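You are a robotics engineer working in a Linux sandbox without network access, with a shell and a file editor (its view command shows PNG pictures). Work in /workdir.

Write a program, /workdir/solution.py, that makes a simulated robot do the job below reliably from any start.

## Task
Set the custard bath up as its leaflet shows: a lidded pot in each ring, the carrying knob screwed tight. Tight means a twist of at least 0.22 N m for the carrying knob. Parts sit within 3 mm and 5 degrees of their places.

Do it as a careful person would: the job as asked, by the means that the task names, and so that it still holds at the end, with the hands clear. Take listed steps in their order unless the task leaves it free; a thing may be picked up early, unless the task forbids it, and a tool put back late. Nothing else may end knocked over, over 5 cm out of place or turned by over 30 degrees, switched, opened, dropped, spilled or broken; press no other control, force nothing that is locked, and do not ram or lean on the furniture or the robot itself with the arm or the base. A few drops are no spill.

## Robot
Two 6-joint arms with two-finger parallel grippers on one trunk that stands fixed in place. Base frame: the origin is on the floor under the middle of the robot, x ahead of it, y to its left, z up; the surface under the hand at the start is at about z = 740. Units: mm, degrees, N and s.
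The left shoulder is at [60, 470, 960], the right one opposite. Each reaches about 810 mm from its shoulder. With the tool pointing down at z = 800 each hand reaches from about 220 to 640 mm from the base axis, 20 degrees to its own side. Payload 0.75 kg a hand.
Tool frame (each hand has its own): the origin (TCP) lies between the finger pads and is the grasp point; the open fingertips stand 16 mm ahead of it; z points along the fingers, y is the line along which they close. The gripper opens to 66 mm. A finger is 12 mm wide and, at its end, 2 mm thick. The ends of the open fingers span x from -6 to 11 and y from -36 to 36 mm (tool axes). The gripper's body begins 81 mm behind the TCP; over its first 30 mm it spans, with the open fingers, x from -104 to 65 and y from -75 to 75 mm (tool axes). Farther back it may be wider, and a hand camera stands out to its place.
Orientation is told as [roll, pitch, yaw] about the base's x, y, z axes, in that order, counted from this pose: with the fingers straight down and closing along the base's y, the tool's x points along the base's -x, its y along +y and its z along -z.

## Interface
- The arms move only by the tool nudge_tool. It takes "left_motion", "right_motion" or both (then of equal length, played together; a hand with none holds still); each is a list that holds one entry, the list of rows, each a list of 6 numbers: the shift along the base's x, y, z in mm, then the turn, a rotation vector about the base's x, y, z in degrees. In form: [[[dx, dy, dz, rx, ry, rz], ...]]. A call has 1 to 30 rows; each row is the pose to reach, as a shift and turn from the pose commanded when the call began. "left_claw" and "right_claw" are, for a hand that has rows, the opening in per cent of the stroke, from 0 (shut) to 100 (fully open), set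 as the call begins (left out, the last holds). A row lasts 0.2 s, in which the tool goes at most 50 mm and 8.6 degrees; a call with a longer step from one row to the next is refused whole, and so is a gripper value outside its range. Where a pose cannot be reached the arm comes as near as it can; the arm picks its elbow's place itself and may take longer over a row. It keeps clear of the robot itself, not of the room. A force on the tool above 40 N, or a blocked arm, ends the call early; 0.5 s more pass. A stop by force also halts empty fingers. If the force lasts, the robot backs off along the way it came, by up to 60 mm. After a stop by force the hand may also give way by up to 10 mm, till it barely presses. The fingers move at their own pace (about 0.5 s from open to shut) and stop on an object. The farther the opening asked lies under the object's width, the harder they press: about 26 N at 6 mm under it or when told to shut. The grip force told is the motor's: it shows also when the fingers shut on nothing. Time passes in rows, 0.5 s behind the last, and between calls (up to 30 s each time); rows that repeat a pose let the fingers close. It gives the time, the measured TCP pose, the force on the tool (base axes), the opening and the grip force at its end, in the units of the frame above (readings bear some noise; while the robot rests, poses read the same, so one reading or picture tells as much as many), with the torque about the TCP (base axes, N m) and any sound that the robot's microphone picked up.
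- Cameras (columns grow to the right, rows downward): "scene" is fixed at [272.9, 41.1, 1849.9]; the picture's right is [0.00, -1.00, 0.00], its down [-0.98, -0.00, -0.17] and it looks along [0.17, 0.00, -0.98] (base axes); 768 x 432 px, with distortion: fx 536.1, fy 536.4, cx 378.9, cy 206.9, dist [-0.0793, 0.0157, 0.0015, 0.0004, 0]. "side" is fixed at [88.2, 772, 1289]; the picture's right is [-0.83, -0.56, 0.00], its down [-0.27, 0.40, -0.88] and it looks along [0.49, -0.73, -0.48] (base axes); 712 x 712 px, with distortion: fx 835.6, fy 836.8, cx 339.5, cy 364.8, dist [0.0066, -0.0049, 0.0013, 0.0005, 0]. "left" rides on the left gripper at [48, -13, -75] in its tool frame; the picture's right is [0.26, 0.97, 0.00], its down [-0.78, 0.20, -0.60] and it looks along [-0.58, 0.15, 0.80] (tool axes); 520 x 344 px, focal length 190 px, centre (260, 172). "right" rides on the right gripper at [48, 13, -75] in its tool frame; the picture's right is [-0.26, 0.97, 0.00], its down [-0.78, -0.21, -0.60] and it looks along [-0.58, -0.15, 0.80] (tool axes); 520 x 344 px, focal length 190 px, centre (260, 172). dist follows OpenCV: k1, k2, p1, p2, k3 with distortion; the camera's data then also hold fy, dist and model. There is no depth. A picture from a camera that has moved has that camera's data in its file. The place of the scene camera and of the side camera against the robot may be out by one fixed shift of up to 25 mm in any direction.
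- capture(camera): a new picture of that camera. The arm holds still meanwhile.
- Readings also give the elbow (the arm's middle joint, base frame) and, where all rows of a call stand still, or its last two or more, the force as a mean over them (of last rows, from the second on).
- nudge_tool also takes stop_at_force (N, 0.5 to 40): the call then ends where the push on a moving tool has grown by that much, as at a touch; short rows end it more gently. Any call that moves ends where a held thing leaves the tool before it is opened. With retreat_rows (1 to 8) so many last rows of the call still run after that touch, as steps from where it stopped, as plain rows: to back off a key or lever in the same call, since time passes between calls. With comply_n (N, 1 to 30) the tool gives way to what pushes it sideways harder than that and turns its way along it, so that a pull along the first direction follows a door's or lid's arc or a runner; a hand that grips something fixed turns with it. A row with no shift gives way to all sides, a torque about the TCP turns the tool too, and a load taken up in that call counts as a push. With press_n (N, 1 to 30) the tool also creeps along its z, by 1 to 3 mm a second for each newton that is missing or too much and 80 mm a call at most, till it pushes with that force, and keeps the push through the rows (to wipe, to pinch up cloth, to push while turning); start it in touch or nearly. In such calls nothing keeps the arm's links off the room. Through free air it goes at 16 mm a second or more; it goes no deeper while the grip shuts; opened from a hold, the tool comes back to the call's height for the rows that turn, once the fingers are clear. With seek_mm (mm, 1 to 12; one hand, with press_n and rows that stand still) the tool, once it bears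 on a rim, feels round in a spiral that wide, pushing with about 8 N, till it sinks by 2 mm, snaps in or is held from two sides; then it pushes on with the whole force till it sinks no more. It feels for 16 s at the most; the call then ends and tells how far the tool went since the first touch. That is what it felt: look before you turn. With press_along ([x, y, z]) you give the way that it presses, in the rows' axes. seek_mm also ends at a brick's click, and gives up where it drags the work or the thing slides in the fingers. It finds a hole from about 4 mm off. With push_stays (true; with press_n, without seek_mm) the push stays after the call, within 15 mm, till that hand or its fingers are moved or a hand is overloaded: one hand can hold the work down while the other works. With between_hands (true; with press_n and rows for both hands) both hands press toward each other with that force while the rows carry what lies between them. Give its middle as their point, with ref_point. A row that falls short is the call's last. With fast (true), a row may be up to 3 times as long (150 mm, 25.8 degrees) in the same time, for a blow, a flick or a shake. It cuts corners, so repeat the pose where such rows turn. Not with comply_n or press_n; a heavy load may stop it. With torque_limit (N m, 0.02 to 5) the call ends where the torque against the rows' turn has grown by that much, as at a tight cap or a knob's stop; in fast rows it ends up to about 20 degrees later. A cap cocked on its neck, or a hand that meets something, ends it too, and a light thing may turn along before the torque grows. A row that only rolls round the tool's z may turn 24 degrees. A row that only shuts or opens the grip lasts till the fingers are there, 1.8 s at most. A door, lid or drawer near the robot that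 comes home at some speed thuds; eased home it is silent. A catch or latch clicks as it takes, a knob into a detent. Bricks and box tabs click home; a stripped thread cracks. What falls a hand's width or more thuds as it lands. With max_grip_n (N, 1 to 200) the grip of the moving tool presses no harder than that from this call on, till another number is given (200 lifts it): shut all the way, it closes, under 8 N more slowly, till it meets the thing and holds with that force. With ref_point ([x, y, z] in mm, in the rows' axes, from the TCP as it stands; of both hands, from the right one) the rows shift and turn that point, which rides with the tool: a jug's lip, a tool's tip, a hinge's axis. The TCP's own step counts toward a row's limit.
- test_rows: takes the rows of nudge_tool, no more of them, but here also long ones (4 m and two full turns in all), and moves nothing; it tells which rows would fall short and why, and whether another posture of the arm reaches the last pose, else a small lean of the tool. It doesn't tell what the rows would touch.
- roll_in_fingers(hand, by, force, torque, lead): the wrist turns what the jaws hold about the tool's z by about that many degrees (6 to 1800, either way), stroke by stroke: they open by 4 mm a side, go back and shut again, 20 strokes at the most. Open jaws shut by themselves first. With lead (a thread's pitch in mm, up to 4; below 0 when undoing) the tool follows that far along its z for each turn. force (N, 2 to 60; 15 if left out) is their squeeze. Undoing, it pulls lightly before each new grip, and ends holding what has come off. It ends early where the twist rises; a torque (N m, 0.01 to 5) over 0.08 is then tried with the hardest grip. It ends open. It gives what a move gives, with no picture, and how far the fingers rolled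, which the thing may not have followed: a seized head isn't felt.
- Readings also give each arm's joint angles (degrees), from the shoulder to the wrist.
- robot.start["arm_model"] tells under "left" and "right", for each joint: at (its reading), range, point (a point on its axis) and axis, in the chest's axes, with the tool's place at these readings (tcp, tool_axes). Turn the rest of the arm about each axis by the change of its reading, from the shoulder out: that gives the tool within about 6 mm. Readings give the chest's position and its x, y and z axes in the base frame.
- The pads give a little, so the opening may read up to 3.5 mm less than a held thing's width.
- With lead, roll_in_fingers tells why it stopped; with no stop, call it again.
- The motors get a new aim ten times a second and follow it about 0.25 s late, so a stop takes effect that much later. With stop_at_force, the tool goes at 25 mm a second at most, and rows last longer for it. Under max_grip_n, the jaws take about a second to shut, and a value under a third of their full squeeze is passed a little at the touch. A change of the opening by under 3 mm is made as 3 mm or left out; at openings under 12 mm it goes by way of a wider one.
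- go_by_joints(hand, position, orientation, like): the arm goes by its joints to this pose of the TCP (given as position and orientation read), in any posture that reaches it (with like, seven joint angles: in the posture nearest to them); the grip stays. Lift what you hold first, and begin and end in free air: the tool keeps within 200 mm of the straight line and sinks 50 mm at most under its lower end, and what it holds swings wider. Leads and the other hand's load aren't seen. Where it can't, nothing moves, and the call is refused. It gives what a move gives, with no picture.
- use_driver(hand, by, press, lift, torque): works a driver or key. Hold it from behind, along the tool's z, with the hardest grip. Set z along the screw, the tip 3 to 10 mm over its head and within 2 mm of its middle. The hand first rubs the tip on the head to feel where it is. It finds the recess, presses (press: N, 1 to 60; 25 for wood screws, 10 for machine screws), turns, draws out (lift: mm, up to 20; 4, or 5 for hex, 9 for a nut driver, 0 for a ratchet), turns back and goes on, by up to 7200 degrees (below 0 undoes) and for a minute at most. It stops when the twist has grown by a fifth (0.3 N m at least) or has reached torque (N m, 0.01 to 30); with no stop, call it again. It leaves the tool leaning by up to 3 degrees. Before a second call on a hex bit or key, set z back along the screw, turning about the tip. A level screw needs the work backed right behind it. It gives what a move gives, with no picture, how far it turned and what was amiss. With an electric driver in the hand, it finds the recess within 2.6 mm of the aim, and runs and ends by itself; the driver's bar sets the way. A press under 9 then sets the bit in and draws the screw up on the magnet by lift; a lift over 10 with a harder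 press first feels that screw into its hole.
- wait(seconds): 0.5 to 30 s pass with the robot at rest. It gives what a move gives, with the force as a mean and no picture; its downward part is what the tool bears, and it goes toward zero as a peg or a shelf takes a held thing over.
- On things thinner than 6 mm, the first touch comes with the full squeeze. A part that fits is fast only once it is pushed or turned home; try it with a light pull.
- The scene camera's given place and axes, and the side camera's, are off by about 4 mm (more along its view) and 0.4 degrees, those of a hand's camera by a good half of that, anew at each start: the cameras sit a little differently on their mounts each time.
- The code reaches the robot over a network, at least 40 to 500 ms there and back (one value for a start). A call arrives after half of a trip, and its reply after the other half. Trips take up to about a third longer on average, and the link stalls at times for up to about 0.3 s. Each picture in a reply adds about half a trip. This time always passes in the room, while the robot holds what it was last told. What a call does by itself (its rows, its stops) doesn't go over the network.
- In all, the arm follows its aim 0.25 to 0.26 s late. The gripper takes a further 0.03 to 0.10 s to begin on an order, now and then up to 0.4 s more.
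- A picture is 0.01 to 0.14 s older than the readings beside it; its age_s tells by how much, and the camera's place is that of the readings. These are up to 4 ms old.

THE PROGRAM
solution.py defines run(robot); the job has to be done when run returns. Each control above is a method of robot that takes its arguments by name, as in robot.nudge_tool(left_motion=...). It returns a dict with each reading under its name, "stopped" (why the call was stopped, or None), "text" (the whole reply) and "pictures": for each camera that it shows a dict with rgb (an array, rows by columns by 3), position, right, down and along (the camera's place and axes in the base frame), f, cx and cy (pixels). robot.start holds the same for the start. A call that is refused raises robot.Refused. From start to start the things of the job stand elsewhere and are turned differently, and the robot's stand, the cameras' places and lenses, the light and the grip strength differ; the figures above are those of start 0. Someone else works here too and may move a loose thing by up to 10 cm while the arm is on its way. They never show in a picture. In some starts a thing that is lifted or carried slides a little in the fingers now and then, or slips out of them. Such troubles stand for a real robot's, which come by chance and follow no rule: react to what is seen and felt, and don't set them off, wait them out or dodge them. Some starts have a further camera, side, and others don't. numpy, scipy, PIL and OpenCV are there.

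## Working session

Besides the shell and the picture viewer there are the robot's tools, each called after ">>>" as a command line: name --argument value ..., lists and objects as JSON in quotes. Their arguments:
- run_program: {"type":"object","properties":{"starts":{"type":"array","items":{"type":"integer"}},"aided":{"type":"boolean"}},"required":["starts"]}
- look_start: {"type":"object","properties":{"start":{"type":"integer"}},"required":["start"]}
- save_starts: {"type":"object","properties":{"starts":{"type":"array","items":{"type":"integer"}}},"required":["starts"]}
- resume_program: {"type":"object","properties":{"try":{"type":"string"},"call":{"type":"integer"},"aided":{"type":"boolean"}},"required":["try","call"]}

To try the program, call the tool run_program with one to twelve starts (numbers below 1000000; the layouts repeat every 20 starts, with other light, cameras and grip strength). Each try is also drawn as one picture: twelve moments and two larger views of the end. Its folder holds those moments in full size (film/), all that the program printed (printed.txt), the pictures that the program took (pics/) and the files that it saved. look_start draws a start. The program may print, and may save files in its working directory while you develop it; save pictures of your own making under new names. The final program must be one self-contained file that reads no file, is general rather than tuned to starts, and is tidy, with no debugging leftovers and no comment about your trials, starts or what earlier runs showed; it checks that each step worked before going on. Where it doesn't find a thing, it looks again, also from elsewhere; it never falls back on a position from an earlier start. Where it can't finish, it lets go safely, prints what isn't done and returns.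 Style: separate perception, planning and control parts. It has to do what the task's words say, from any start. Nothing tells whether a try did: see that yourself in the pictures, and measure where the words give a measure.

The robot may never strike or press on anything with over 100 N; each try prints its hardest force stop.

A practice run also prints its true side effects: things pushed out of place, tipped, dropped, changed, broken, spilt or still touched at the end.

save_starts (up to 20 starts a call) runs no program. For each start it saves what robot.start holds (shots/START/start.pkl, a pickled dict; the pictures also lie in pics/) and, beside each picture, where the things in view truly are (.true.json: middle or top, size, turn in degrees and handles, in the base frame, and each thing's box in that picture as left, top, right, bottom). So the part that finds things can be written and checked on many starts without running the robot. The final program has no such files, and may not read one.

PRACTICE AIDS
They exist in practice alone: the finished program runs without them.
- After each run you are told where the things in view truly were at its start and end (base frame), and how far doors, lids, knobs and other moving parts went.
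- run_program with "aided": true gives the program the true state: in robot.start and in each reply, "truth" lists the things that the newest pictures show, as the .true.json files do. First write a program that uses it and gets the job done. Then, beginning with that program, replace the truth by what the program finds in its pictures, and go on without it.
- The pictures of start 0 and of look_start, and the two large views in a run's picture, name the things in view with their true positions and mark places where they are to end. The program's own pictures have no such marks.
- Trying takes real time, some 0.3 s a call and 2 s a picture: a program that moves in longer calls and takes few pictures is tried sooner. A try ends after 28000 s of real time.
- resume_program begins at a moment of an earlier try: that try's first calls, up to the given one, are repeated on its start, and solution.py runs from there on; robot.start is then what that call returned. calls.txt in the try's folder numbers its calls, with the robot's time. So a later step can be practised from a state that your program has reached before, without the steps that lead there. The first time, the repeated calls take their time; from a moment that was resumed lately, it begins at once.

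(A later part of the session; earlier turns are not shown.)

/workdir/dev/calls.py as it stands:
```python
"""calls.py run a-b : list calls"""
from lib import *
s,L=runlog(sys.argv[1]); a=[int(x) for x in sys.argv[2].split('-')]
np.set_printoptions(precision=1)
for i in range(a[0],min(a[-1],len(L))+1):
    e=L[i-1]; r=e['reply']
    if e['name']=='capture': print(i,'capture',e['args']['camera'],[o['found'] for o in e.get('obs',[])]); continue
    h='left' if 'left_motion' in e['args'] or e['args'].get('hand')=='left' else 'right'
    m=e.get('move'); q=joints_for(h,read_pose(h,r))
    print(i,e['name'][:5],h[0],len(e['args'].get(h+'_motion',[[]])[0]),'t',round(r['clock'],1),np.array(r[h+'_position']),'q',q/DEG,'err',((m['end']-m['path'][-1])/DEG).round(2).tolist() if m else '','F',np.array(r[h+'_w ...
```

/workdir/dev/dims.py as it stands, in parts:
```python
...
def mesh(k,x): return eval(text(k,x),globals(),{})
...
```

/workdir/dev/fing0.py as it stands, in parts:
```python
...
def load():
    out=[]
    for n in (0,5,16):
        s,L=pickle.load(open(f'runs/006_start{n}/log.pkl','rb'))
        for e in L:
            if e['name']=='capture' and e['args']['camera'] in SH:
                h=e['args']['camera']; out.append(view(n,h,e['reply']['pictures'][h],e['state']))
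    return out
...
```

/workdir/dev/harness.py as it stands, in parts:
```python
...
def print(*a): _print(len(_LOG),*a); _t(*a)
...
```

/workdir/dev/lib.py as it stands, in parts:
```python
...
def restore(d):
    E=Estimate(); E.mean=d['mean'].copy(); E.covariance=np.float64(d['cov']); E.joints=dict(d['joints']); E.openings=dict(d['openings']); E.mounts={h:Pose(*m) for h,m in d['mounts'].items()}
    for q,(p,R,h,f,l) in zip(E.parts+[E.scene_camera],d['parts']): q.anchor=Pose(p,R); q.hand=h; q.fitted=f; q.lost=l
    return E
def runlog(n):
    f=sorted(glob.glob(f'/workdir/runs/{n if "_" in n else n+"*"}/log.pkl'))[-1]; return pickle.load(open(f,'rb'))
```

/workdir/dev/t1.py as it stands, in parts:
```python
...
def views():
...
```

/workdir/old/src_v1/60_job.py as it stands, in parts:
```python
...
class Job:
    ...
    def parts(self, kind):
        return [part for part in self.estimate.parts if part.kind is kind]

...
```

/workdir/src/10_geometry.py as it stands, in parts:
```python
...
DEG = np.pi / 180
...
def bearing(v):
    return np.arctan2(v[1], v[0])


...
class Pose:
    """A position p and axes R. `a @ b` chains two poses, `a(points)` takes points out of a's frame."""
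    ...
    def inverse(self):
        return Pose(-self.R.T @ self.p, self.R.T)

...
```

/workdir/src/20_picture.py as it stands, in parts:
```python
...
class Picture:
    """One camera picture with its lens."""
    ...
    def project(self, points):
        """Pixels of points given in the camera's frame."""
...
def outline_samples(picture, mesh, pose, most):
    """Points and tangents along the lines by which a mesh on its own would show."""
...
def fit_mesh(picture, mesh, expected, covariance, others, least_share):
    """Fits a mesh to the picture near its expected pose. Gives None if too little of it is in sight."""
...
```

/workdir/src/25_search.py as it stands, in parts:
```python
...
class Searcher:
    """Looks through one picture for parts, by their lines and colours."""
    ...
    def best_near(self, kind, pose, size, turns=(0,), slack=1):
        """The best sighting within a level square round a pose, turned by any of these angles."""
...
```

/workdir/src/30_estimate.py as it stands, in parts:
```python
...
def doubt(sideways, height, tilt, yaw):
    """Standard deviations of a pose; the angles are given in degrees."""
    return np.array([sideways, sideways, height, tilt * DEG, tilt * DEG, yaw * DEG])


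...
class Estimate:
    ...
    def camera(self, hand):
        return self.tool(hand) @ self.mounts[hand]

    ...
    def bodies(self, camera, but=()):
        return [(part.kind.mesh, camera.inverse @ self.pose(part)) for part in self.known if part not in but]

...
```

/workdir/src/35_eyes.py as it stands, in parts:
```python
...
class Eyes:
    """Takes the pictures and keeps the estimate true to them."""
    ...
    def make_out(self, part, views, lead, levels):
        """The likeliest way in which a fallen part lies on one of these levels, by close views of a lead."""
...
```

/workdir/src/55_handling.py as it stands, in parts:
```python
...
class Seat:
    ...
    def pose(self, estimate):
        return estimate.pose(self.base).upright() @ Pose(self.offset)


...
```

```bash
cd /workdir/dev; cat ov.py; cat zoom.py; sed -n '/FIXTURE laid pot/,$p' ../runs/021_start6/trace.txt | head -30; sed -n '/FIXTURE laid pot/,$p' ../runs/021_start1/trace.txt | head -30; python calls.py 021_start6 403-421
```

```text
"""ov.py run cols scale calls... (a-b ranges): overlays -> dev/a.png"""
from lib import *
s,L=runlog(sys.argv[1]); cols=int(sys.argv[2]); sc=float(sys.argv[3]); ims=[]
for a in sys.argv[4:]:
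    a=[int(x) for x in a.split('-')]
    for i in range(a[0],min(a[-1],len(L))+1):
        e=L[i-1]
        if 'obs' not in e: continue
        o=e['obs'][-1]; E=restore(o['before']); E.mean=o['after']; h=e['args']['camera']; pic=Picture(e['reply']['pictures'][h]); E.cover_fingers(h,pic)
        S=max(2,int(sc)); im=overlay(E,h,pic,{E.parts[k]:v for x in e['obs'] for k,v in x['found'].items()},S); im=cv2.resize(im,None,fx=sc/S,fy=sc/S,interpolation=cv2.INTER_AREA)
        cv2.putText(im,str(i),(4,16),0,.55,(0,255,255),2); ims.append(im)
ims+=[0*ims[0]]*(-len(ims)%cols); cv2.imwrite('/workdir/dev/a.png',np.vstack([np.hstack(ims[i:i+cols]) for i in range(0,len(ims),cols)]))
"""zoom.py cols size  run:call:cx:cy:half ... -> a.png with overlay"""
from lib import *
cols=int(sys.argv[1]); size=int(sys.argv[2]); ims=[]; cache={}
for a in sys.argv[3:]:
    run,calls,*box=a.split(':'); cx,cy,half=map(int,box)
    if run not in cache: cache[run]=runlog(run)[1]
    for i in calls.split(','):
        e=cache[run][int(i)-1]; o=e['obs'][-1]; E=restore(o['before']); E.mean=o['after']; h=e['args']['camera']; pic=Picture(e['reply']['pictures'][h]); E.cover_fingers(h,pic)
        s=size/(2*half); im=cv2.warpAffine(pic.rgb.astype(np.uint8)[...,::-1],np.array([[s,0,-s*(cx-half)],[0,s,-s*(cy-half)]]),(size,size),flags=cv2.INTER_CUBIC)
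        cam=E.camera(h)
        for k,p in enumerate(E.parts):
            rel=cam.inverse@E.pose(p)
            if rel.p[2]<10 or p.lost: continue
            P,T=outline_samples(pic,p.kind.mesh,rel,2000); P=rel(P); P=P[pic.shows(P)]; P=P[unhidden(P,E.bodies(cam,[p]))]
            f={a:b for x in e['obs'] for a,b in x['found'].items()}.get(k); c=(0,255,0) if f else (255,255,0) if f is None else (0,0,255)
            for u in pic.project(P): cv2.circle(im,tuple(((u-(cx-half,cy-half))*s).round().astype(int)),1,c,-1)
        cv2.putText(im,i,(4,16),0,.55,(0,255,255),2); ims.append(im)
ims+=[0*ims[0]]*(-len(ims)%cols); cv2.imwrite('/workdir/dev/a.png',np.vstack([np.hstack(ims[i:i+cols]) for i in range(0,len(ims),cols)]))
402 FIXTURE laid pot [ 437.  -327.4  777.8]
403 fixture; trying again
403 STEP 10 set pot 3 in its ring t 755
407   leads [ 433. -323.  750.] [439.9 184.2 779. ] [ 437.  -327.4  750. ]
413   made out pot [ 425. -296.  774.] tilt 85 score 0.83 true [432.0, -294.0, 775.0] 87
418   seek pot False
420   seek pot False
420 the pot is not where it should be; trying again
420 STEP 10 set pot 3 in its ring t 797
427   seek pot False
429   seek pot False
429 the pot is not where it should be; trying again
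429 STEP 10 set pot 3 in its ring t 814
433   leads [439.9 184.2 779. ] [ 424.1 -325.4  750. ]
441   made out pot [436. 179. 745.] tilt 173 score 0.71 true [391.0, -19.0, 783.0] 0
450   made out pot [ 425. -297.  774.] tilt 85 score 0.81 true [432.0, -294.0, 775.0] 87
455   seek pot False
457   seek pot False
457 the pot is not where it should be; trying again
457 STEP 10 set pot 3 in its ring t 881
461   leads [190. 559. 750.] [439.9 184.2 779. ] [ 424.5 -325.8  750. ]
467   made out pot [197. 558. 768.] tilt 75 score 0.46 true [309.0, -16.0, 783.0] 0
477   made out pot [437. 178. 745.] tilt 174 score 0.73 true [391.0, -19.0, 783.0] 0
487   made out pot [ 425. -297.  774.] tilt 85 score 0.79 true [432.0, -294.0, 775.0] 87
492   seek pot False
494   seek pot False
494 the pot is not where it should be; trying again
494 STEP 10 set pot 3 in its ring t 967
498   leads [190. 553. 750.] [265. 529. 750.] [439.9 184.2 779. ] [ 424.5 -325.9  750. ]
505   made out pot [192. 544. 751.] tilt 104 score 0.43 true [309.0, -16.0, 783.0] 0
440 FIXTURE laid pot [ 452.4 -237.3  774.8]
441 fixture; trying again
441 STEP 10 set pot 3 in its ring t 982
444   leads [ 430. -227.  750.] [ 472. -362.  750.] [429. 281. 779.] [ 452.4 -237.3  750. ]
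450   made out pot [ 427. -218.  775.] tilt 90 score 0.65 true [426.0, -218.0, 776.0] 90
458   made out pot [ 429. -286.  847.] tilt 73 score 0.36 true [426.0, -218.0, 776.0] 90
468   made out pot [438. 298. 743.] tilt 162 score 0.71 true [392.0, -23.0, 783.0] 0
478   made out pot [ 427. -218.  776.] tilt 89 score 0.68 true [426.0, -218.0, 776.0] 90
487   at pot right lean 5 az 10 q [  8.   24.  108.7   2.3  44.   -2.9] [ 462.5 -408.8  749.8]
488   pinch pot 50.9
495   lined pot off [ 0.4 -0.7 39.3] tilt 0.6
499   sunk True pot off [-0.8 -0.6 -0.7] tilt 0.2
504   set pot off [-0.9 -0.9 -0.4] tilt 0.5
504 STEP 11 set pot 4 in its ring t 1140
512   seek pot False
514   seek pot False
514 the pot is not where it should be; trying again
514 STEP 11 set pot 4 in its ring t 1162
522   seek pot False
524   seek pot False
524 the pot is not where it should be; trying again
524 STEP 11 set pot 4 in its ring t 1184
528   leads [271. 535. 750.] [493.  190.4 779. ] [436.9 289.3 750. ]
534   made out pot [280. 531. 765.] tilt 83 score 0.52 true [308.0, -19.0, 783.0] 0
541   made out pot [496. 196. 747.] tilt 165 score 0.58 true [392.0, -23.0, 783.0] 0
548   made out pot [439. 292. 745.] tilt 171 score 0.69 true [392.0, -23.0, 783.0] 0
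557    ! ['stopped in row 5 (left hand): the force on the tool passed its limit at 42 N (the readings are from after the stop); the commanded pose is now the measured on
558 something stops the fingers at the pot; trying again
558 STEP 11 set pot 4 in its ring t 1266
565   seek pot False
403 nudge r 6 t 755.2 [ 442.2 -268.   845. ] q [ 44.2  47.7  73.1 -38.   98.3 143.1] err [0.03, -0.12, 0.35, -0.01, -0.21, 0.25] F [ 6.4  5.8 -0.9] w 66.0 
404 nudge r 6 t 757.1 [ 441.6 -269.1  903.1] q [ 44.2  42.1  71.8 -39.  104.2 138.9] err [-0.03, 0.08, -0.04, 0.05, 0.35, 0.13] F [ 2.2  1.5 -1.9] w 66.0 
405 nudge r 20 t 761.7 [ 265.8 -469.6  953.2] q [  0.9 -25.5 135.7  -0.8  70.    2.6] err  F [7.4 0.9 2.6] w 66.0 
406 nudge r 4 t 763.1 [ 260.9 -470.1  951.3] q [  0.1 -26.9 137.1  -0.1  69.2   0. ] err [0.07, -0.36, -0.01, -0.11, -0.23, 0.01] F [ 3.9 -0.1  1.5] w 66.0 
407 capture scene []
408 nudge r 18 t 768.0 [ 461.2 -312.4  861.7] q [21.3 27.7 89.8  0.4 70.3  7.1] err [-0.0, 0.19, -0.14, -0.02, 0.24, -0.05] F [ 2.4  0.9 -1.5] w 66.0 
409 capture right [{8: True}]
410 nudge r 5 t 769.8 [ 460.8 -312.9  903.9] q [21.2 24.2 86.7  0.4 76.9  7.2] err [-0.04, -0.01, 0.21, 0.03, -0.2, -0.03] F [ 3.   1.6 -1.4] w 66.0 
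411 nudge r 20 t 774.4 [ 464.7 -326.8  873.9] q [ 15.6  28.2  87.2   8.6  75.6 -91.4] err  F [-1.4  0.5  3.5] w 66.0 
412 nudge r 12 t 777.4 [ 465.6 -334.4  859.7] q [  12.7   30.1   87.6   12.8   75.2 -140.6] err [0.03, 0.03, 0.21, -0.07, -0.26, 0.06] F [-0.5  0.4 -2.8] w 66.0 
413 capture right [{0: True, 12: True, 8: True}]
414 nudge r 5 t 781.4 [ 466.1 -334.2  903. ] q [  12.8   26.7   84.4   12.5   81.5 -139.3] err [0.03, 0.12, -0.03, -0.07, -0.17, -0.25] F [ 7.4  2.1 -1.6] w 66.0 
415 nudge r 20 t 786.0 [ 441.9 -319.2  878.4] q [ 24.5  33.3  79.8  -6.   90.7 -40.6] err  F [-11.2  -6.5   0.4] w 66.0 
416 nudge r 20 t 790.5 [ 433.2 -297.4  876.9] q [ 36.4  39.9  75.3 -24.9  99.8  61.2] err  F [-10.4  -8.1   1.5] w 66.0 
417 nudge r 19 t 794.9 [ 430.3 -265.5  889.5] q [ 45.8  45.4  71.4 -40.  107.2 140.5] err [-0.06, 0.04, -0.1, -0.03, 0.34, -0.21] F [-5.5 -5.5 -1. ] w 66.0 
418 capture right [{8: True}, {}]
419 nudge r 5 t 796.7 [ 430.7 -265.6  860.7] q [ 45.7  48.6  71.4 -39.4 105.  142.4] err [-0.03, -0.16, -0.0, 0.1, 0.11, -0.08] F [-5.7 -5.9  0.1] w 66.0 
420 capture right [{8: True}, {}]
421 nudge r 5 t 798.4 [ 430.3 -266.3  902.3] q [ 45.7  44.5  70.7 -40.5 108.9 139.2] err [-0.0, 0.02, 0.04, -0.02, 0.21, 0.0] F [-1.2 -1.6 -2.6] w 66.0 
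```

```bash
cd /workdir/dev; python ov.py 021_start6 2 1.3 409 413 418 420; cp a.png b.png; python ov.py 021_start1 2 1.3 445-450 511-514; python -c "
import cv2,numpy as np
cv2.imwrite('a.png',np.vstack([cv2.imread('b.png'),cv2.imread('a.png')]))"; cat ../src/20_picture.py
```

```text
# ======================================================================================================
# Perception: pictures, fitting shapes to them, and the estimate of where everything is
# ======================================================================================================

DIRECTIONS = 8
FEWEST_POINTS = 14

# One finger in the tool frame, y counted outward from half the opening: its straight edges and its convex pieces.
FINGER_EDGES = np.array([[(8.34, .3, 15.77), (16.87, 17.18, -25)], [(8.34, .17, 15.77), (-1.69, -.04, 15.29)],
                         [(-1.69, -.04, 15.29), (-22.39, 5.45, -45)]])
FINGER_PIECES = [np.array(piece, float) for piece in (
    [(8.4, 0, 16), (-1.7, 0, 16), (20, 4.5, -39), (20, 23, -39), (-27, 6.6, -58), (-27, 24, -58)],
    [(x, y, z) for x, z in ((20, -39), (24.5, -46), (26, -51), (24.5, -56), (-27, -58)) for y in (5.5, 24.5)],
    [(x, y, z) for x in (-27, 21) for y in (7, 24.5) for z in (-58, -78)])]


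def finger_points(points, side, opening):
    return points * (1, side, 1) + (0, side * opening / 2, 0)


class Picture:
    """One camera picture with its lens."""

    def __init__(self, shot):
        self.rgb = np.asarray(shot['rgb'], np.float32)
        self.given_pose = Pose(shot['position'], turn(turn_of(np.c_[shot['right'], shot['down'], shot['along']])))
        self.focal = np.array([shot['f'], shot.get('fy', shot['f'])])
        self.centre = np.array([shot['cx'], shot['cy']]) - .5
        self.distortion = shot.get('dist')
        self.clear = np.zeros(self.rgb.shape[:2], np.uint8)
        self.clear[3:-3, 3:-3] = 1
        self._lines = {}

    def project(self, points):
        """Pixels of points given in the camera's frame."""
        flat = points[..., :2] / np.maximum(points[..., 2:], 2.)
        if self.distortion is not None:
            k1, k2, p1, p2, k3 = self.distortion
            x, y = flat[..., 0], flat[..., 1]
            r2 = np.minimum(x * x + y * y, 2.)
            flat = flat * (1 + r2 * (k1 + r2 * (k2 + r2 * k3)))[..., None] + np.stack(
                [2 * p1 * x * y + p2 * (r2 + 2 * x * x), p1 * (r2 + 2 * y * y) + 2 * p2 * x * y], -1)
        return flat * self.focal + self.centre

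    def project_edges(self, pose, points, tangents):
        """Pixels and normals of a body's edge points, and how the pixels follow a step of its pose."""
        places = pose(points)
        pixels = self.project(places)
        by_shift = np.stack([self.project(places + .01 * axis) - pixels for axis in np.eye(3)], -1) / .01
        along = unit(np.einsum('nij,nj->ni', by_shift, tangents @ pose.R.T))
        by_turn = np.cross((places - pose.p)[:, None], by_shift)
        return pixels, along[:, ::-1] * (1, -1), np.concatenate([by_shift, by_turn], -1)

    def cover(self, points, margin=3):
        """Leaves out what lies behind a convex body, given by points in the camera's frame."""
        hull = cv2.convexHull(np.clip(self.project(points), -5000, 5000).round().astype(np.int32))
        cv2.fillConvexPoly(self.clear, hull, 0)
        cv2.polylines(self.clear, [hull], True, 0, 2 * margin)

    def cells(self, pixels):
        """Rows and columns of pixels; those outside the picture land on its border, which is never clear."""
        rows, columns = self.clear.shape
        return (np.clip(pixels[..., 1] + .5, 0, rows - 1).astype(np.intp),
                np.clip(pixels[..., 0] + .5, 0, columns - 1).astype(np.intp))

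    def shows(self, points):
        return self.clear[self.cells(self.project(points))] > 0

    def line_strength(self, pixels, normals, slack):
        """From 0 to 1: how clearly a line with that normal passes within `slack` pixels of each pixel."""
        if not self._lines:
            smooth = cv2.GaussianBlur(self.rgb, (0, 0), .6)
            gx, gy = (cv2.Scharr(smooth, cv2.CV_32F, *order) / 32 for order in ((1, 0), (0, 1)))
            xx, xy, yy = (gx * gx).sum(2), (gx * gy).sum(2), (gy * gy).sum(2)
            slopes = np.float32([np.sqrt(np.maximum(c * c * xx + 2 * c * s * xy + s * s * yy, 0))
                                 for c, s, _ in map(heading, np.arange(DIRECTIONS) * np.pi / DIRECTIONS)])
            excess = np.maximum(slopes - 1.5 * np.roll(slopes, DIRECTIONS // 2, 0), 0)
            self._lines[0] = excess ** 2 / (excess ** 2 + 8 ** 2)
        if slack not in self._lines:
            disc = cv2.getStructuringElement(cv2.MORPH_ELLIPSE, (2 * slack + 1,) * 2)
            self._lines[slack] = np.array([cv2.GaussianBlur(cv2.dilate(layer, disc), (0, 0), .5 * slack)
                                           for layer in self._lines[0]])
        direction = np.round(np.arctan2(normals[..., 1], normals[..., 0]) / np.pi * DIRECTIONS).astype(int)
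        rows, columns = self.cells(pixels)
        return np.where(self.clear[rows, columns], self._lines[slack][direction % DIRECTIONS, rows, columns], .25)

    def nearest_lines(self, pixels, normals, reach):
        """How far along each normal the best line within `reach` lies, and from 0 to 1 how clear it is."""
        steps = np.arange(-reach - 1, reach + 1.01, .25)
        across = pixels[:, None] + normals[:, None] * steps[:, None]
        along = (normals[:, ::-1] * (1, -1))[:, None]
        colours = sum(cv2.remap(self.rgb, np.float32(across + k * along), None, cv2.INTER_CUBIC,
                                borderMode=cv2.BORDER_REPLICATE) for k in (-1, 0, 1)) / 3
        slope = norm(colours[:, 6:] - colours[:, :-6])
        before, middle, after, steps = slope[:, :-2], slope[:, 1:-1], slope[:, 2:], steps[4:-4]
        peaks = middle * ((middle > before) & (middle >= after))
        best = np.arange(len(pixels)), (np.minimum(peaks, 50) * np.exp(-1.4 * (steps / reach) ** 2)).argmax(1)
        bend = np.minimum(before[best] - 2 * middle[best] + after[best], -1e-6)
        offsets = steps[best[1]] + .25 * np.clip(.5 * (before[best] - after[best]) / bend, -1, 1)
        return offsets, np.clip((peaks[best] - 8) / 16, 0, 1) * self.clear[self.cells(pixels)]


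def spread_evenly(sizes, count):
    """Picks `count` places along pieces of these sizes: the number of each one's piece and how far along it."""
    ends = np.cumsum(sizes)
    marks = (np.arange(count) + .5) * np.sum(sizes) / max(count, 1)
    pieces = np.searchsorted(ends, marks)
    return pieces, 1 - (ends[pieces] - marks) / sizes[pieces]


def unhidden(points, bodies):
    """Which points can be seen past the bodies, given as (mesh, pose); all in the camera's frame."""
    seen = np.ones(len(points), bool)
    for mesh, pose in bodies:
        back = pose.inverse
        seen[seen] = ~mesh.hides(back.p, back(points[seen]))
    return seen


def outline_samples(picture, mesh, pose, most):
    """Points and tangents along the lines by which a mesh on its own would show."""
    edges = mesh.edges[mesh.outline(pose.inverse.p)]
    rays = unit(pose(edges))
    lengths = norm(rays[:, 1] - rays[:, 0]) * picture.focal[0]
    pieces, along = spread_evenly(lengths, int(min(lengths.sum() / 2, most)))
    tangents = edges[pieces, 1] - edges[pieces, 0]
    points = edges[pieces, 0] + tangents * along[:, None]
    # The corners of a mesh's circles aren't real, and must not seem to tell how it is turned.
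    circling = unit(np.cross(UP, points))
    tangents = np.where(norm(np.cross(unit(tangents), circling))[:, None] < .1, circling, unit(tangents))
    seen = unhidden(pose(points), [(mesh, pose)])
    return points[seen], tangents[seen]


def edge_samples(picture, mesh, pose, others, most=320):
    """Those of the outline's samples that the picture shows past the other bodies, and their share of all."""
    points, tangents = outline_samples(picture, mesh, pose, most)
    seen = picture.shows(pose(points))
    seen[seen] = unhidden(pose(points[seen]), others)
    return points[seen], tangents[seen], seen.sum() / max(len(seen), 1)


def face_samples(mesh, pose, count=90):
    """Points on the faces that a mesh turns to the camera, and their materials."""
    rays = pose.inverse.p - mesh.centres
    faces, _ = spread_evenly(np.maximum((unit(rays) * mesh.areas).sum(1), 0) / norm(rays) ** 2, count)
    along = (.15 + .7 * (np.arange(count) * .618 % 1))[:, None]
    points = mesh.faces[faces, :2].mean(1) * (1 - along) + mesh.faces[faces, 2:].mean(1) * along
    seen = unhidden(pose(points), [(mesh, pose)])
    return points[seen], mesh.materials[faces[seen]]


@dataclass
class Fit:
    """A body's pose in a camera's frame. The edges cost (step' weight step) / 2 - pull' step for a step from it."""
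    pose: Pose
    weight: np.ndarray
    pull: np.ndarray
    support: float      # the share of the edge points that lie on a line
    surprise: float     # the distance from the expected pose, in standard deviations


def best_fit(fits):
    return max(filter(None, fits), key=lambda fit: fit.support - .005 * fit.surprise ** 2, default=None)


def coarse_steps(picture, pose, covariance, points, tangents, count=3):
    """The likeliest steps from an expected pose that bring the edge points near lines, and how near."""
    pixels, normals, motion = picture.project_edges(pose, points, tangents)
    common = motion.mean(0)
    spread = common @ covariance @ common.T + .1 * np.eye(2)
    gain = covariance @ common.T @ np.linalg.inv(spread)
    across = np.einsum('ni,nij->nj', normals, motion)
    left_over = np.einsum('ni,ij,nj->n', across, covariance - gain @ common @ covariance, across)
    slack = int(np.clip(1.5 * np.sqrt(max(left_over.mean(), 0)), 1, 4))
    reach = int(np.clip(3.5 * np.sqrt(spread.diagonal().max()), 2, 70))
    axis = np.arange(-reach, reach + 1, 1 + reach // 30)
    shifts = np.stack(np.meshgrid(axis, axis), -1)
    few = slice(None, None, 1 + len(points) // 120)
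    places = pixels[few] + np.einsum('nij,abj->abni', motion[few] @ gain, shifts)
    score = picture.line_strength(places, normals[few], slack).mean(2)
    score = np.float32(score - .004 * np.einsum('abi,ij,abj->ab', shifts, np.linalg.inv(spread), shifts))
    peaks = (score == cv2.dilate(score, np.ones((3, 3)))) & (score > score.max() - .12)
    return [gain @ shift for shift in shifts[peaks][np.argsort(-score[peaks])[:count]]], slack


def refine(picture, expected, covariance, points, tangents, step, slack):
    """Draws the edge points onto the nearest lines, beginning at `step` from the expected pose."""
    prior = np.linalg.inv(covariance)
    for reach in [slack + 3, slack + 2, slack + 2] + [3] * (slack - 1) + [2, 2]:
        pose = expected.moved(step)
        pixels, normals, motion = picture.project_edges(pose, points, tangents)
        offsets, clearness = picture.nearest_lines(pixels, normals, reach)
        # Light and blur shift or swell all of a body's lines together; three more unknowns stand for that.
        swell = np.tanh(((pixels - pixels.mean(0)) * normals).sum(1) / 3)
        rows = np.c_[np.einsum('ni,nij->nj', normals, motion), normals, swell]
        change = np.zeros(9)
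        for _ in range(4):
            trust = clearness / (1 + ((offsets - rows @ change) / (reach / 3)) ** 2) ** 2 / .6 ** 2
            weight = rows.T @ (rows * trust[:, None]) + np.diag([0] * 6 + [1 / .2 ** 2] * 3)
            pull = rows.T @ (trust * offsets)
            change = np.linalg.solve(weight + np.pad(prior, (0, 3)), pull - np.pad(prior @ step, (0, 3)))
        step = step + change[:6]
    shared = weight[:6, 6:] @ np.linalg.inv(weight[6:, 6:])
    in_sight = max(picture.clear[picture.cells(pixels)].sum(), .6 * len(points))
    support = (np.minimum(2 * clearness, 1) * (abs(offsets - rows @ change) < .8)).sum() / in_sight
    return Fit(pose, weight[:6, :6] - shared @ weight[6:, :6], pull[:6] - shared @ pull[6:], support,
               np.sqrt(step @ prior @ step))


def fit_mesh(picture, mesh, expected, covariance, others, least_share):
    """Fits a mesh to the picture near its expected pose. Gives None if too little of it is in sight."""
    points, tangents, share = edge_samples(picture, mesh, expected, others)
    if len(points) < FEWEST_POINTS or share < least_share:
        return None
    steps, slack = coarse_steps(picture, expected, covariance, points, tangents)
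    fits = []
    for step in steps:
        if norm(step[:3]) > 1.5:
            points, tangents, share = edge_samples(picture, mesh, expected.moved(step), others)
        if len(points) >= FEWEST_POINTS and share > max(least_share, .35 * (norm(step[:3]) > 8)):
            fits.append(refine(picture, expected, covariance, points, tangents, step, slack))
    return best_fit(fits)


def best_turn(picture, mesh, expected, covariance, others, fit):
    """Fits a nearly round body anew, at the turn about its own axis that the few lines across its round speak for."""
    points, tangents, _ = edge_samples(picture, mesh, fit.pose, others, 1200)
    across = abs((tangents * unit(points * (1, 1, 0))).sum(1)) > .7
    axis = expected.R[:, 2]
    covariance = covariance + np.pad(np.outer(axis, axis), (3, 0)) * (2 * DEG) ** 2

    def score(pose):
        offsets, clearness = picture.nearest_lines(*picture.project_edges(pose, points[across], tangents[across])[:2], 3)
        surprise = expected.step_to(pose)[3:] @ axis / np.sqrt(axis @ covariance[3:, 3:] @ axis)
        return np.mean(clearness * np.exp(-offsets ** 2 / 2)) - .02 * surprise ** 2

    if across.sum() < FEWEST_POINTS:
        return fit
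    start = max((fit.pose @ Pose(R=turn_z(angle)) for angle in np.arange(-16, 16, .5) * DEG), key=score)
    points, tangents, _ = edge_samples(picture, mesh, start, others)
    return refine(picture, expected, covariance, points, tangents, expected.step_to(start), 1)


def fit_fingers(picture, mount, opening):
    """Fits the fingers' edges; the fit's pose is that of the tool in the frame of its camera."""
    edges = np.concatenate([finger_points(FINGER_EDGES, side, opening) for side in (1, -1)])
    tangents = edges[:, 1] - edges[:, 0]
    pieces, along = spread_evenly(norm(tangents), 120)
    points = edges[pieces, 0] + tangents[pieces] * (.05 + .9 * along[:, None])
    expected = mount.inverse
    root = carry_step(np.eye(3), expected.p) * [1.6, 1.6, 3.2, .15 * DEG, .15 * DEG, .3 * DEG]
    model = (picture, expected, root @ root.T, points, unit(tangents[pieces]))
    steps, slack = coarse_steps(*model)
    return max((refine(*model, step, slack + 3) for step in steps), key=lambda fit: fit.support)
```

View /workdir/dev/a.png

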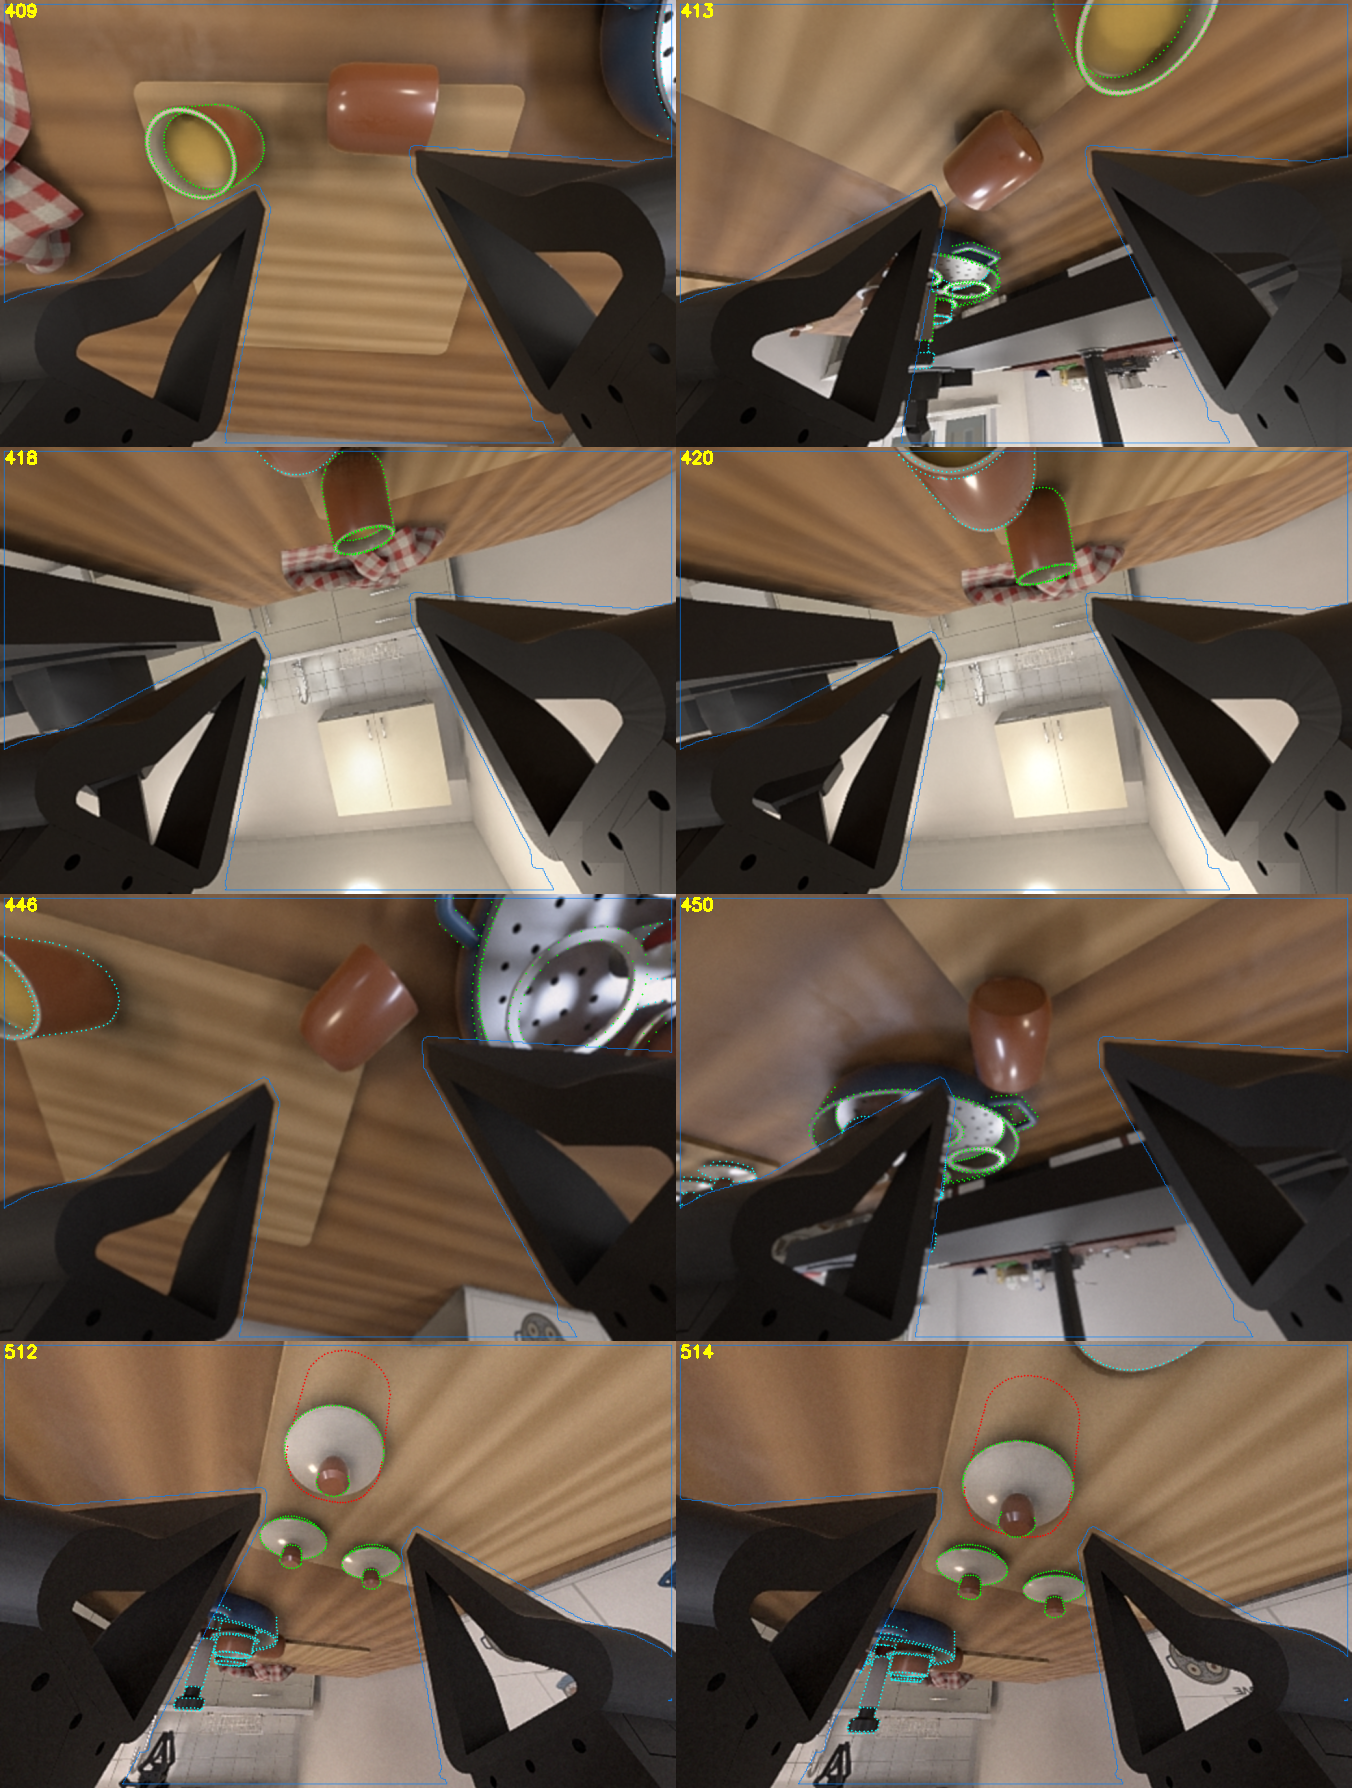

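```bash
cd /workdir/dev; cat > mo.py <<'E'
"""mo.py run:call ...: redoes make_out on logged views -> a.png"""
from lib import *
ims=[]; cache={}
for a in sys.argv[1:]:
    run,calls=a.split(':')
    if run not in cache: cache={run:runlog(run)[1]}
    L=cache[run]
    for c in map(int,calls.split(',')):
        M=L[c-1]['make_out']; E=restore(M['est']); part=E.parts[M['part']]
        shots=[e for e in L[:c] if e['name']=='capture']; views=[]
        for e,cam,clear in zip(shots[-2:],M['cams'],M['clear']):
            pic=Picture(e['reply']['pictures'][e['args']['camera']]); pic.clear=clear; views.append(Searcher(pic,Pose(*cam),False))
        Y=Eyes(None,E); Y.overview=types.SimpleNamespace(camera=Pose(*M['scene']))
        s=Y.make_out(part,views,M['lead'],M['levels']); out=[]
        for v in views:
            rel=v.camera.inverse@s.pose; pic=v.picture
            f=fit_mesh(pic,part.kind.mesh,rel,np.diag(doubt(1.5,2,3,3))**2,E.bodies(v.camera,[part]),.25); out+=[f and round(f.support,2),round(v.best_near(part.kind,s.pose,4).score,2)]
            P,T=outline_samples(pic,part.kind.mesh,rel,70); U=pic.project(rel(P)); cx,cy=U.mean(0); half=np.ptp(U,axis=0).max()*.65; size=330; k=size/2/half
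            im=cv2.warpAffine(pic.rgb.astype(np.uint8)[...,::-1],np.array([[k,0,-k*(cx-half)],[0,k,-k*(cy-half)]]),(size,size),flags=cv2.INTER_CUBIC)
            for u in U: cv2.circle(im,tuple(((u-(cx-half,cy-half))*k).round().astype(int)),1,(0,255,0),-1)
            ims.append(im)
        print(run,c,part.kind.name,s.pose(part.kind.mesh.middle).round(),'tilt',round(s.pose.tilt/DEG),'az',round(bearing(s.pose.R[:,2])/DEG),round(s.score,2),*out)
ims+=[0*ims[0]]*(-len(ims)%4); cv2.imwrite('/workdir/dev/a.png',np.vstack([np.hstack(ims[i:i+4]) for i in range(0,len(ims),4)]))
E
python mo.py 021_start1:450 021_start2:461,488 021_start5:452,479 021_start0:418
```

```text
021_start1 450 pot [ 427. -218.  775.] tilt 90 az 149 0.65 0.66 0.65 0.68 0.58
021_start2 461 pot [ 437. -290.  774.] tilt 88 az -119 0.67 0.65 0.57 0.76 0.67
021_start2 488 pot [ 439. -290.  778.] tilt 84 az -117 0.64 0.7 0.45 0.82 0.65
021_start5 452 pot [ 406. -332.  765.] tilt 90 az -105 0.74 0.68 0.66 0.82 0.69
021_start5 479 pot [ 405. -332.  763.] tilt 90 az -105 0.65 0.62 0.58 0.8 0.63
021_start0 418 pot [ 459. -254.  776.] tilt 89 az -30 0.77 0.87 0.73 0.84 0.64
```

View /workdir/dev/a.png

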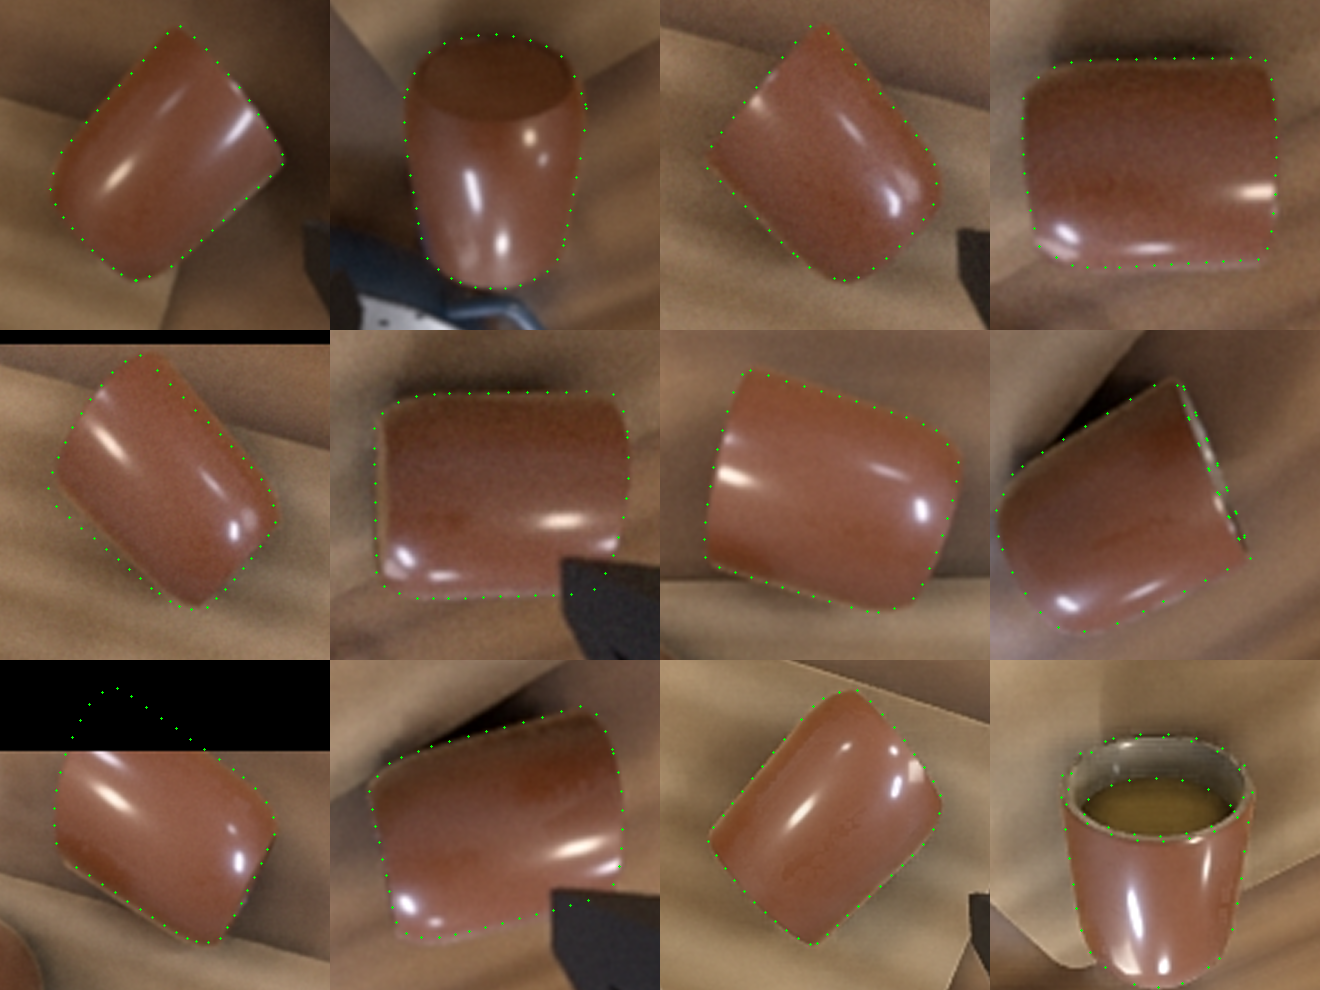

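```bash
cd /workdir/dev; cat > /tmp/k.py <<'E'
import sys; sys.path.insert(0,'/workdir/dev')
from plan import *
M=pickle.load(open('/workdir/runs/021_start2/marks.pkl','rb'))[-1]; E=restore(M['est'])
for i,p in enumerate(E.parts): print(i,p.kind.name,E.pose(p).p,round(E.pose(p).tilt/DEG),p.fitted,p.lost)
E
python /tmp/k.py; sed -n '/FIXTURE laid pot/,$p' ../runs/021_start0/trace.txt | head -24;  sed -n '/FIXTURE laid pot/,$p' ../runs/021_start5/trace.txt | head -30
```

```text
0 pan [347.92 -56.83 740.03] 0 False False
1 trivet [347.78 -56.97 744.92] 0 True False
2 lid [441.06 395.83 750.  ] 0 False False
3 lid [433.53 311.04 749.7 ] 0 False False
4 lid [498.07 213.74 749.97] 0 False False
5 lid [424.32 226.89 749.92] 0 False False
6 sleeve [347.91 -56.6  771.46] 0 True False
7 pot [423.65 224.59 773.44] 170 False False
8 pot [305.95 -16.26 754.66] 0 True False
9 pot [389.52 -97.87 754.37] 0 True False
10 pot [388.8  -15.85 754.31] 1 True False
11 knob [347.66 -56.63 852.92] 0 True False
12 holder [347.99 -56.35 787.3 ] 0 True False
406 FIXTURE laid pot [ 432.6 -238.3  775.1]
407 fixture; trying again
407 STEP 10 set pot 3 in its ring t 874
411   leads [ 466. -260.  750.] [ 466. -344.  750.] [411.3 207.2 779. ] [ 432.6 -238.3  750. ]
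418   made out pot [ 459. -254.  776.] tilt 89 score 0.77 true [459.0, -258.0, 776.0] 89
426   made out pot [ 449. -308.  756.] tilt 73 score 0.40 true [459.0, -258.0, 776.0] 89
436   made out pot [416. 204. 750.] tilt 105 score 0.59 true [386.0, -22.0, 783.0] 0
445   made out pot [ 458. -254.  776.] tilt 90 score 0.77 true [459.0, -258.0, 776.0] 89
448   seek pot False
453   at pot right lean 39 az 330 q [  15.6   56.3   61.    23.9   93.7 -138.7] [ 433.5 -239.7  775.3]
454   pinch pot 51.1
463   seek pan False
463   aside pot [ 561.1 -349.3  749.8] 0 
474   at pot right lean 5 az 10 q [14.  40.5 78.3 -2.7 57.4  5.8] [ 561.6 -349.8  749.9]
475   pinch pot 51.1
482   lined pot off [-0.6 -0.1 38.7] tilt 0.2
486   sunk True pot off [-0.2 -0.1 -0.3] tilt 0.0
491   set pot off [-0.7  0.8 -0.4] tilt 0.7
491 STEP 11 set pot 4 in its ring t 1072
502   at pot right lean 5 az 10 q [ 11.   23.1 110.5  -2.8  42.6   2.9] [ 456.3 -396.1  750.4]
503   pinch pot 51.1
510   lined pot off [ 0.   0.  40.2] tilt 0.0
514   sunk True pot off [ 1.   1.5 -0.2] tilt 0.3
519   set pot off [0.6 0.8 0.2] tilt 0.3
442 FIXTURE laid pot [ 435.3 -297.5  774.4]
443 fixture; trying again
443 STEP 10 set pot 3 in its ring t 962
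446   leads [ 406. -335.  750.] [ 481. -350.  750.] [426.  296.7 779. ] [ 435.3 -297.5  750. ]
452   made out pot [ 406. -332.  765.] tilt 90 score 0.74 true [401.0, -337.0, 766.0] 90
460   made out pot [ 460. -352.  784.] tilt 76 score 0.41 true [467.0, -409.0, 779.0] 0
470   made out pot [441. 302. 744.] tilt 174 score 0.64 true [383.0, -21.0, 783.0] 0
479   made out pot [ 405. -332.  763.] tilt 90 score 0.65 true [401.0, -337.0, 766.0] 90
490   at pot right lean 51 az 260 q [ -6.   30.9 133.2  88.2  50.5  12.7] [ 413.7 -303.9  766.6]
491   pinch pot 51.0
501   seek pan False
501   aside pot [ 340.  -290.1  740.2] 0 
512   at pot right lean 5 az 0 q [ 34.2  15.5 126.7  -7.6  36.2  38.6] [ 339.5 -290.1  740. ]
513   pinch pot 51.6
522   lined pot off [ 0.8 -0.4 39.7] tilt 0.2
526   sunk True pot off [-1.1 -0.8 -0.4] tilt 0.2
531   set pot off [-0.4 -1.2 -0. ] tilt 0.1
531 STEP 11 set pot 4 in its ring t 1168
542   at pot right lean 5 az 10 q [  9.5  25.3 106.7  -2.7  45.4  -0.5] [ 471.9 -402.2  750.2]
543   pinch pot 51.0
550   lined pot off [ 0.1 -0.2 40.2] tilt 0.1
554   sunk True pot off [ 0.3  0.7 -0.3] tilt 0.1
559   set pot off [-0.3 -0.2  0.3] tilt 0.5
559 STEP 12 put the lid on pot 1 t 1221
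570   at lid left lean 15 az 290 q [-30.6  28.4 108.  -16.8  31.   54.7] [429.6 221.8 750.8]
571   pinch lid 15.4
578   lined lid off [ 1.1  0.5 11.1] tilt 0.3
579   sunk True lid off [ 0.9  0.7 -0.2] tilt 0.3
584   set lid off [ 0.9  0.3 -0.1] tilt 0.1
584 STEP 13 put the lid on pot 2 t 1265
```

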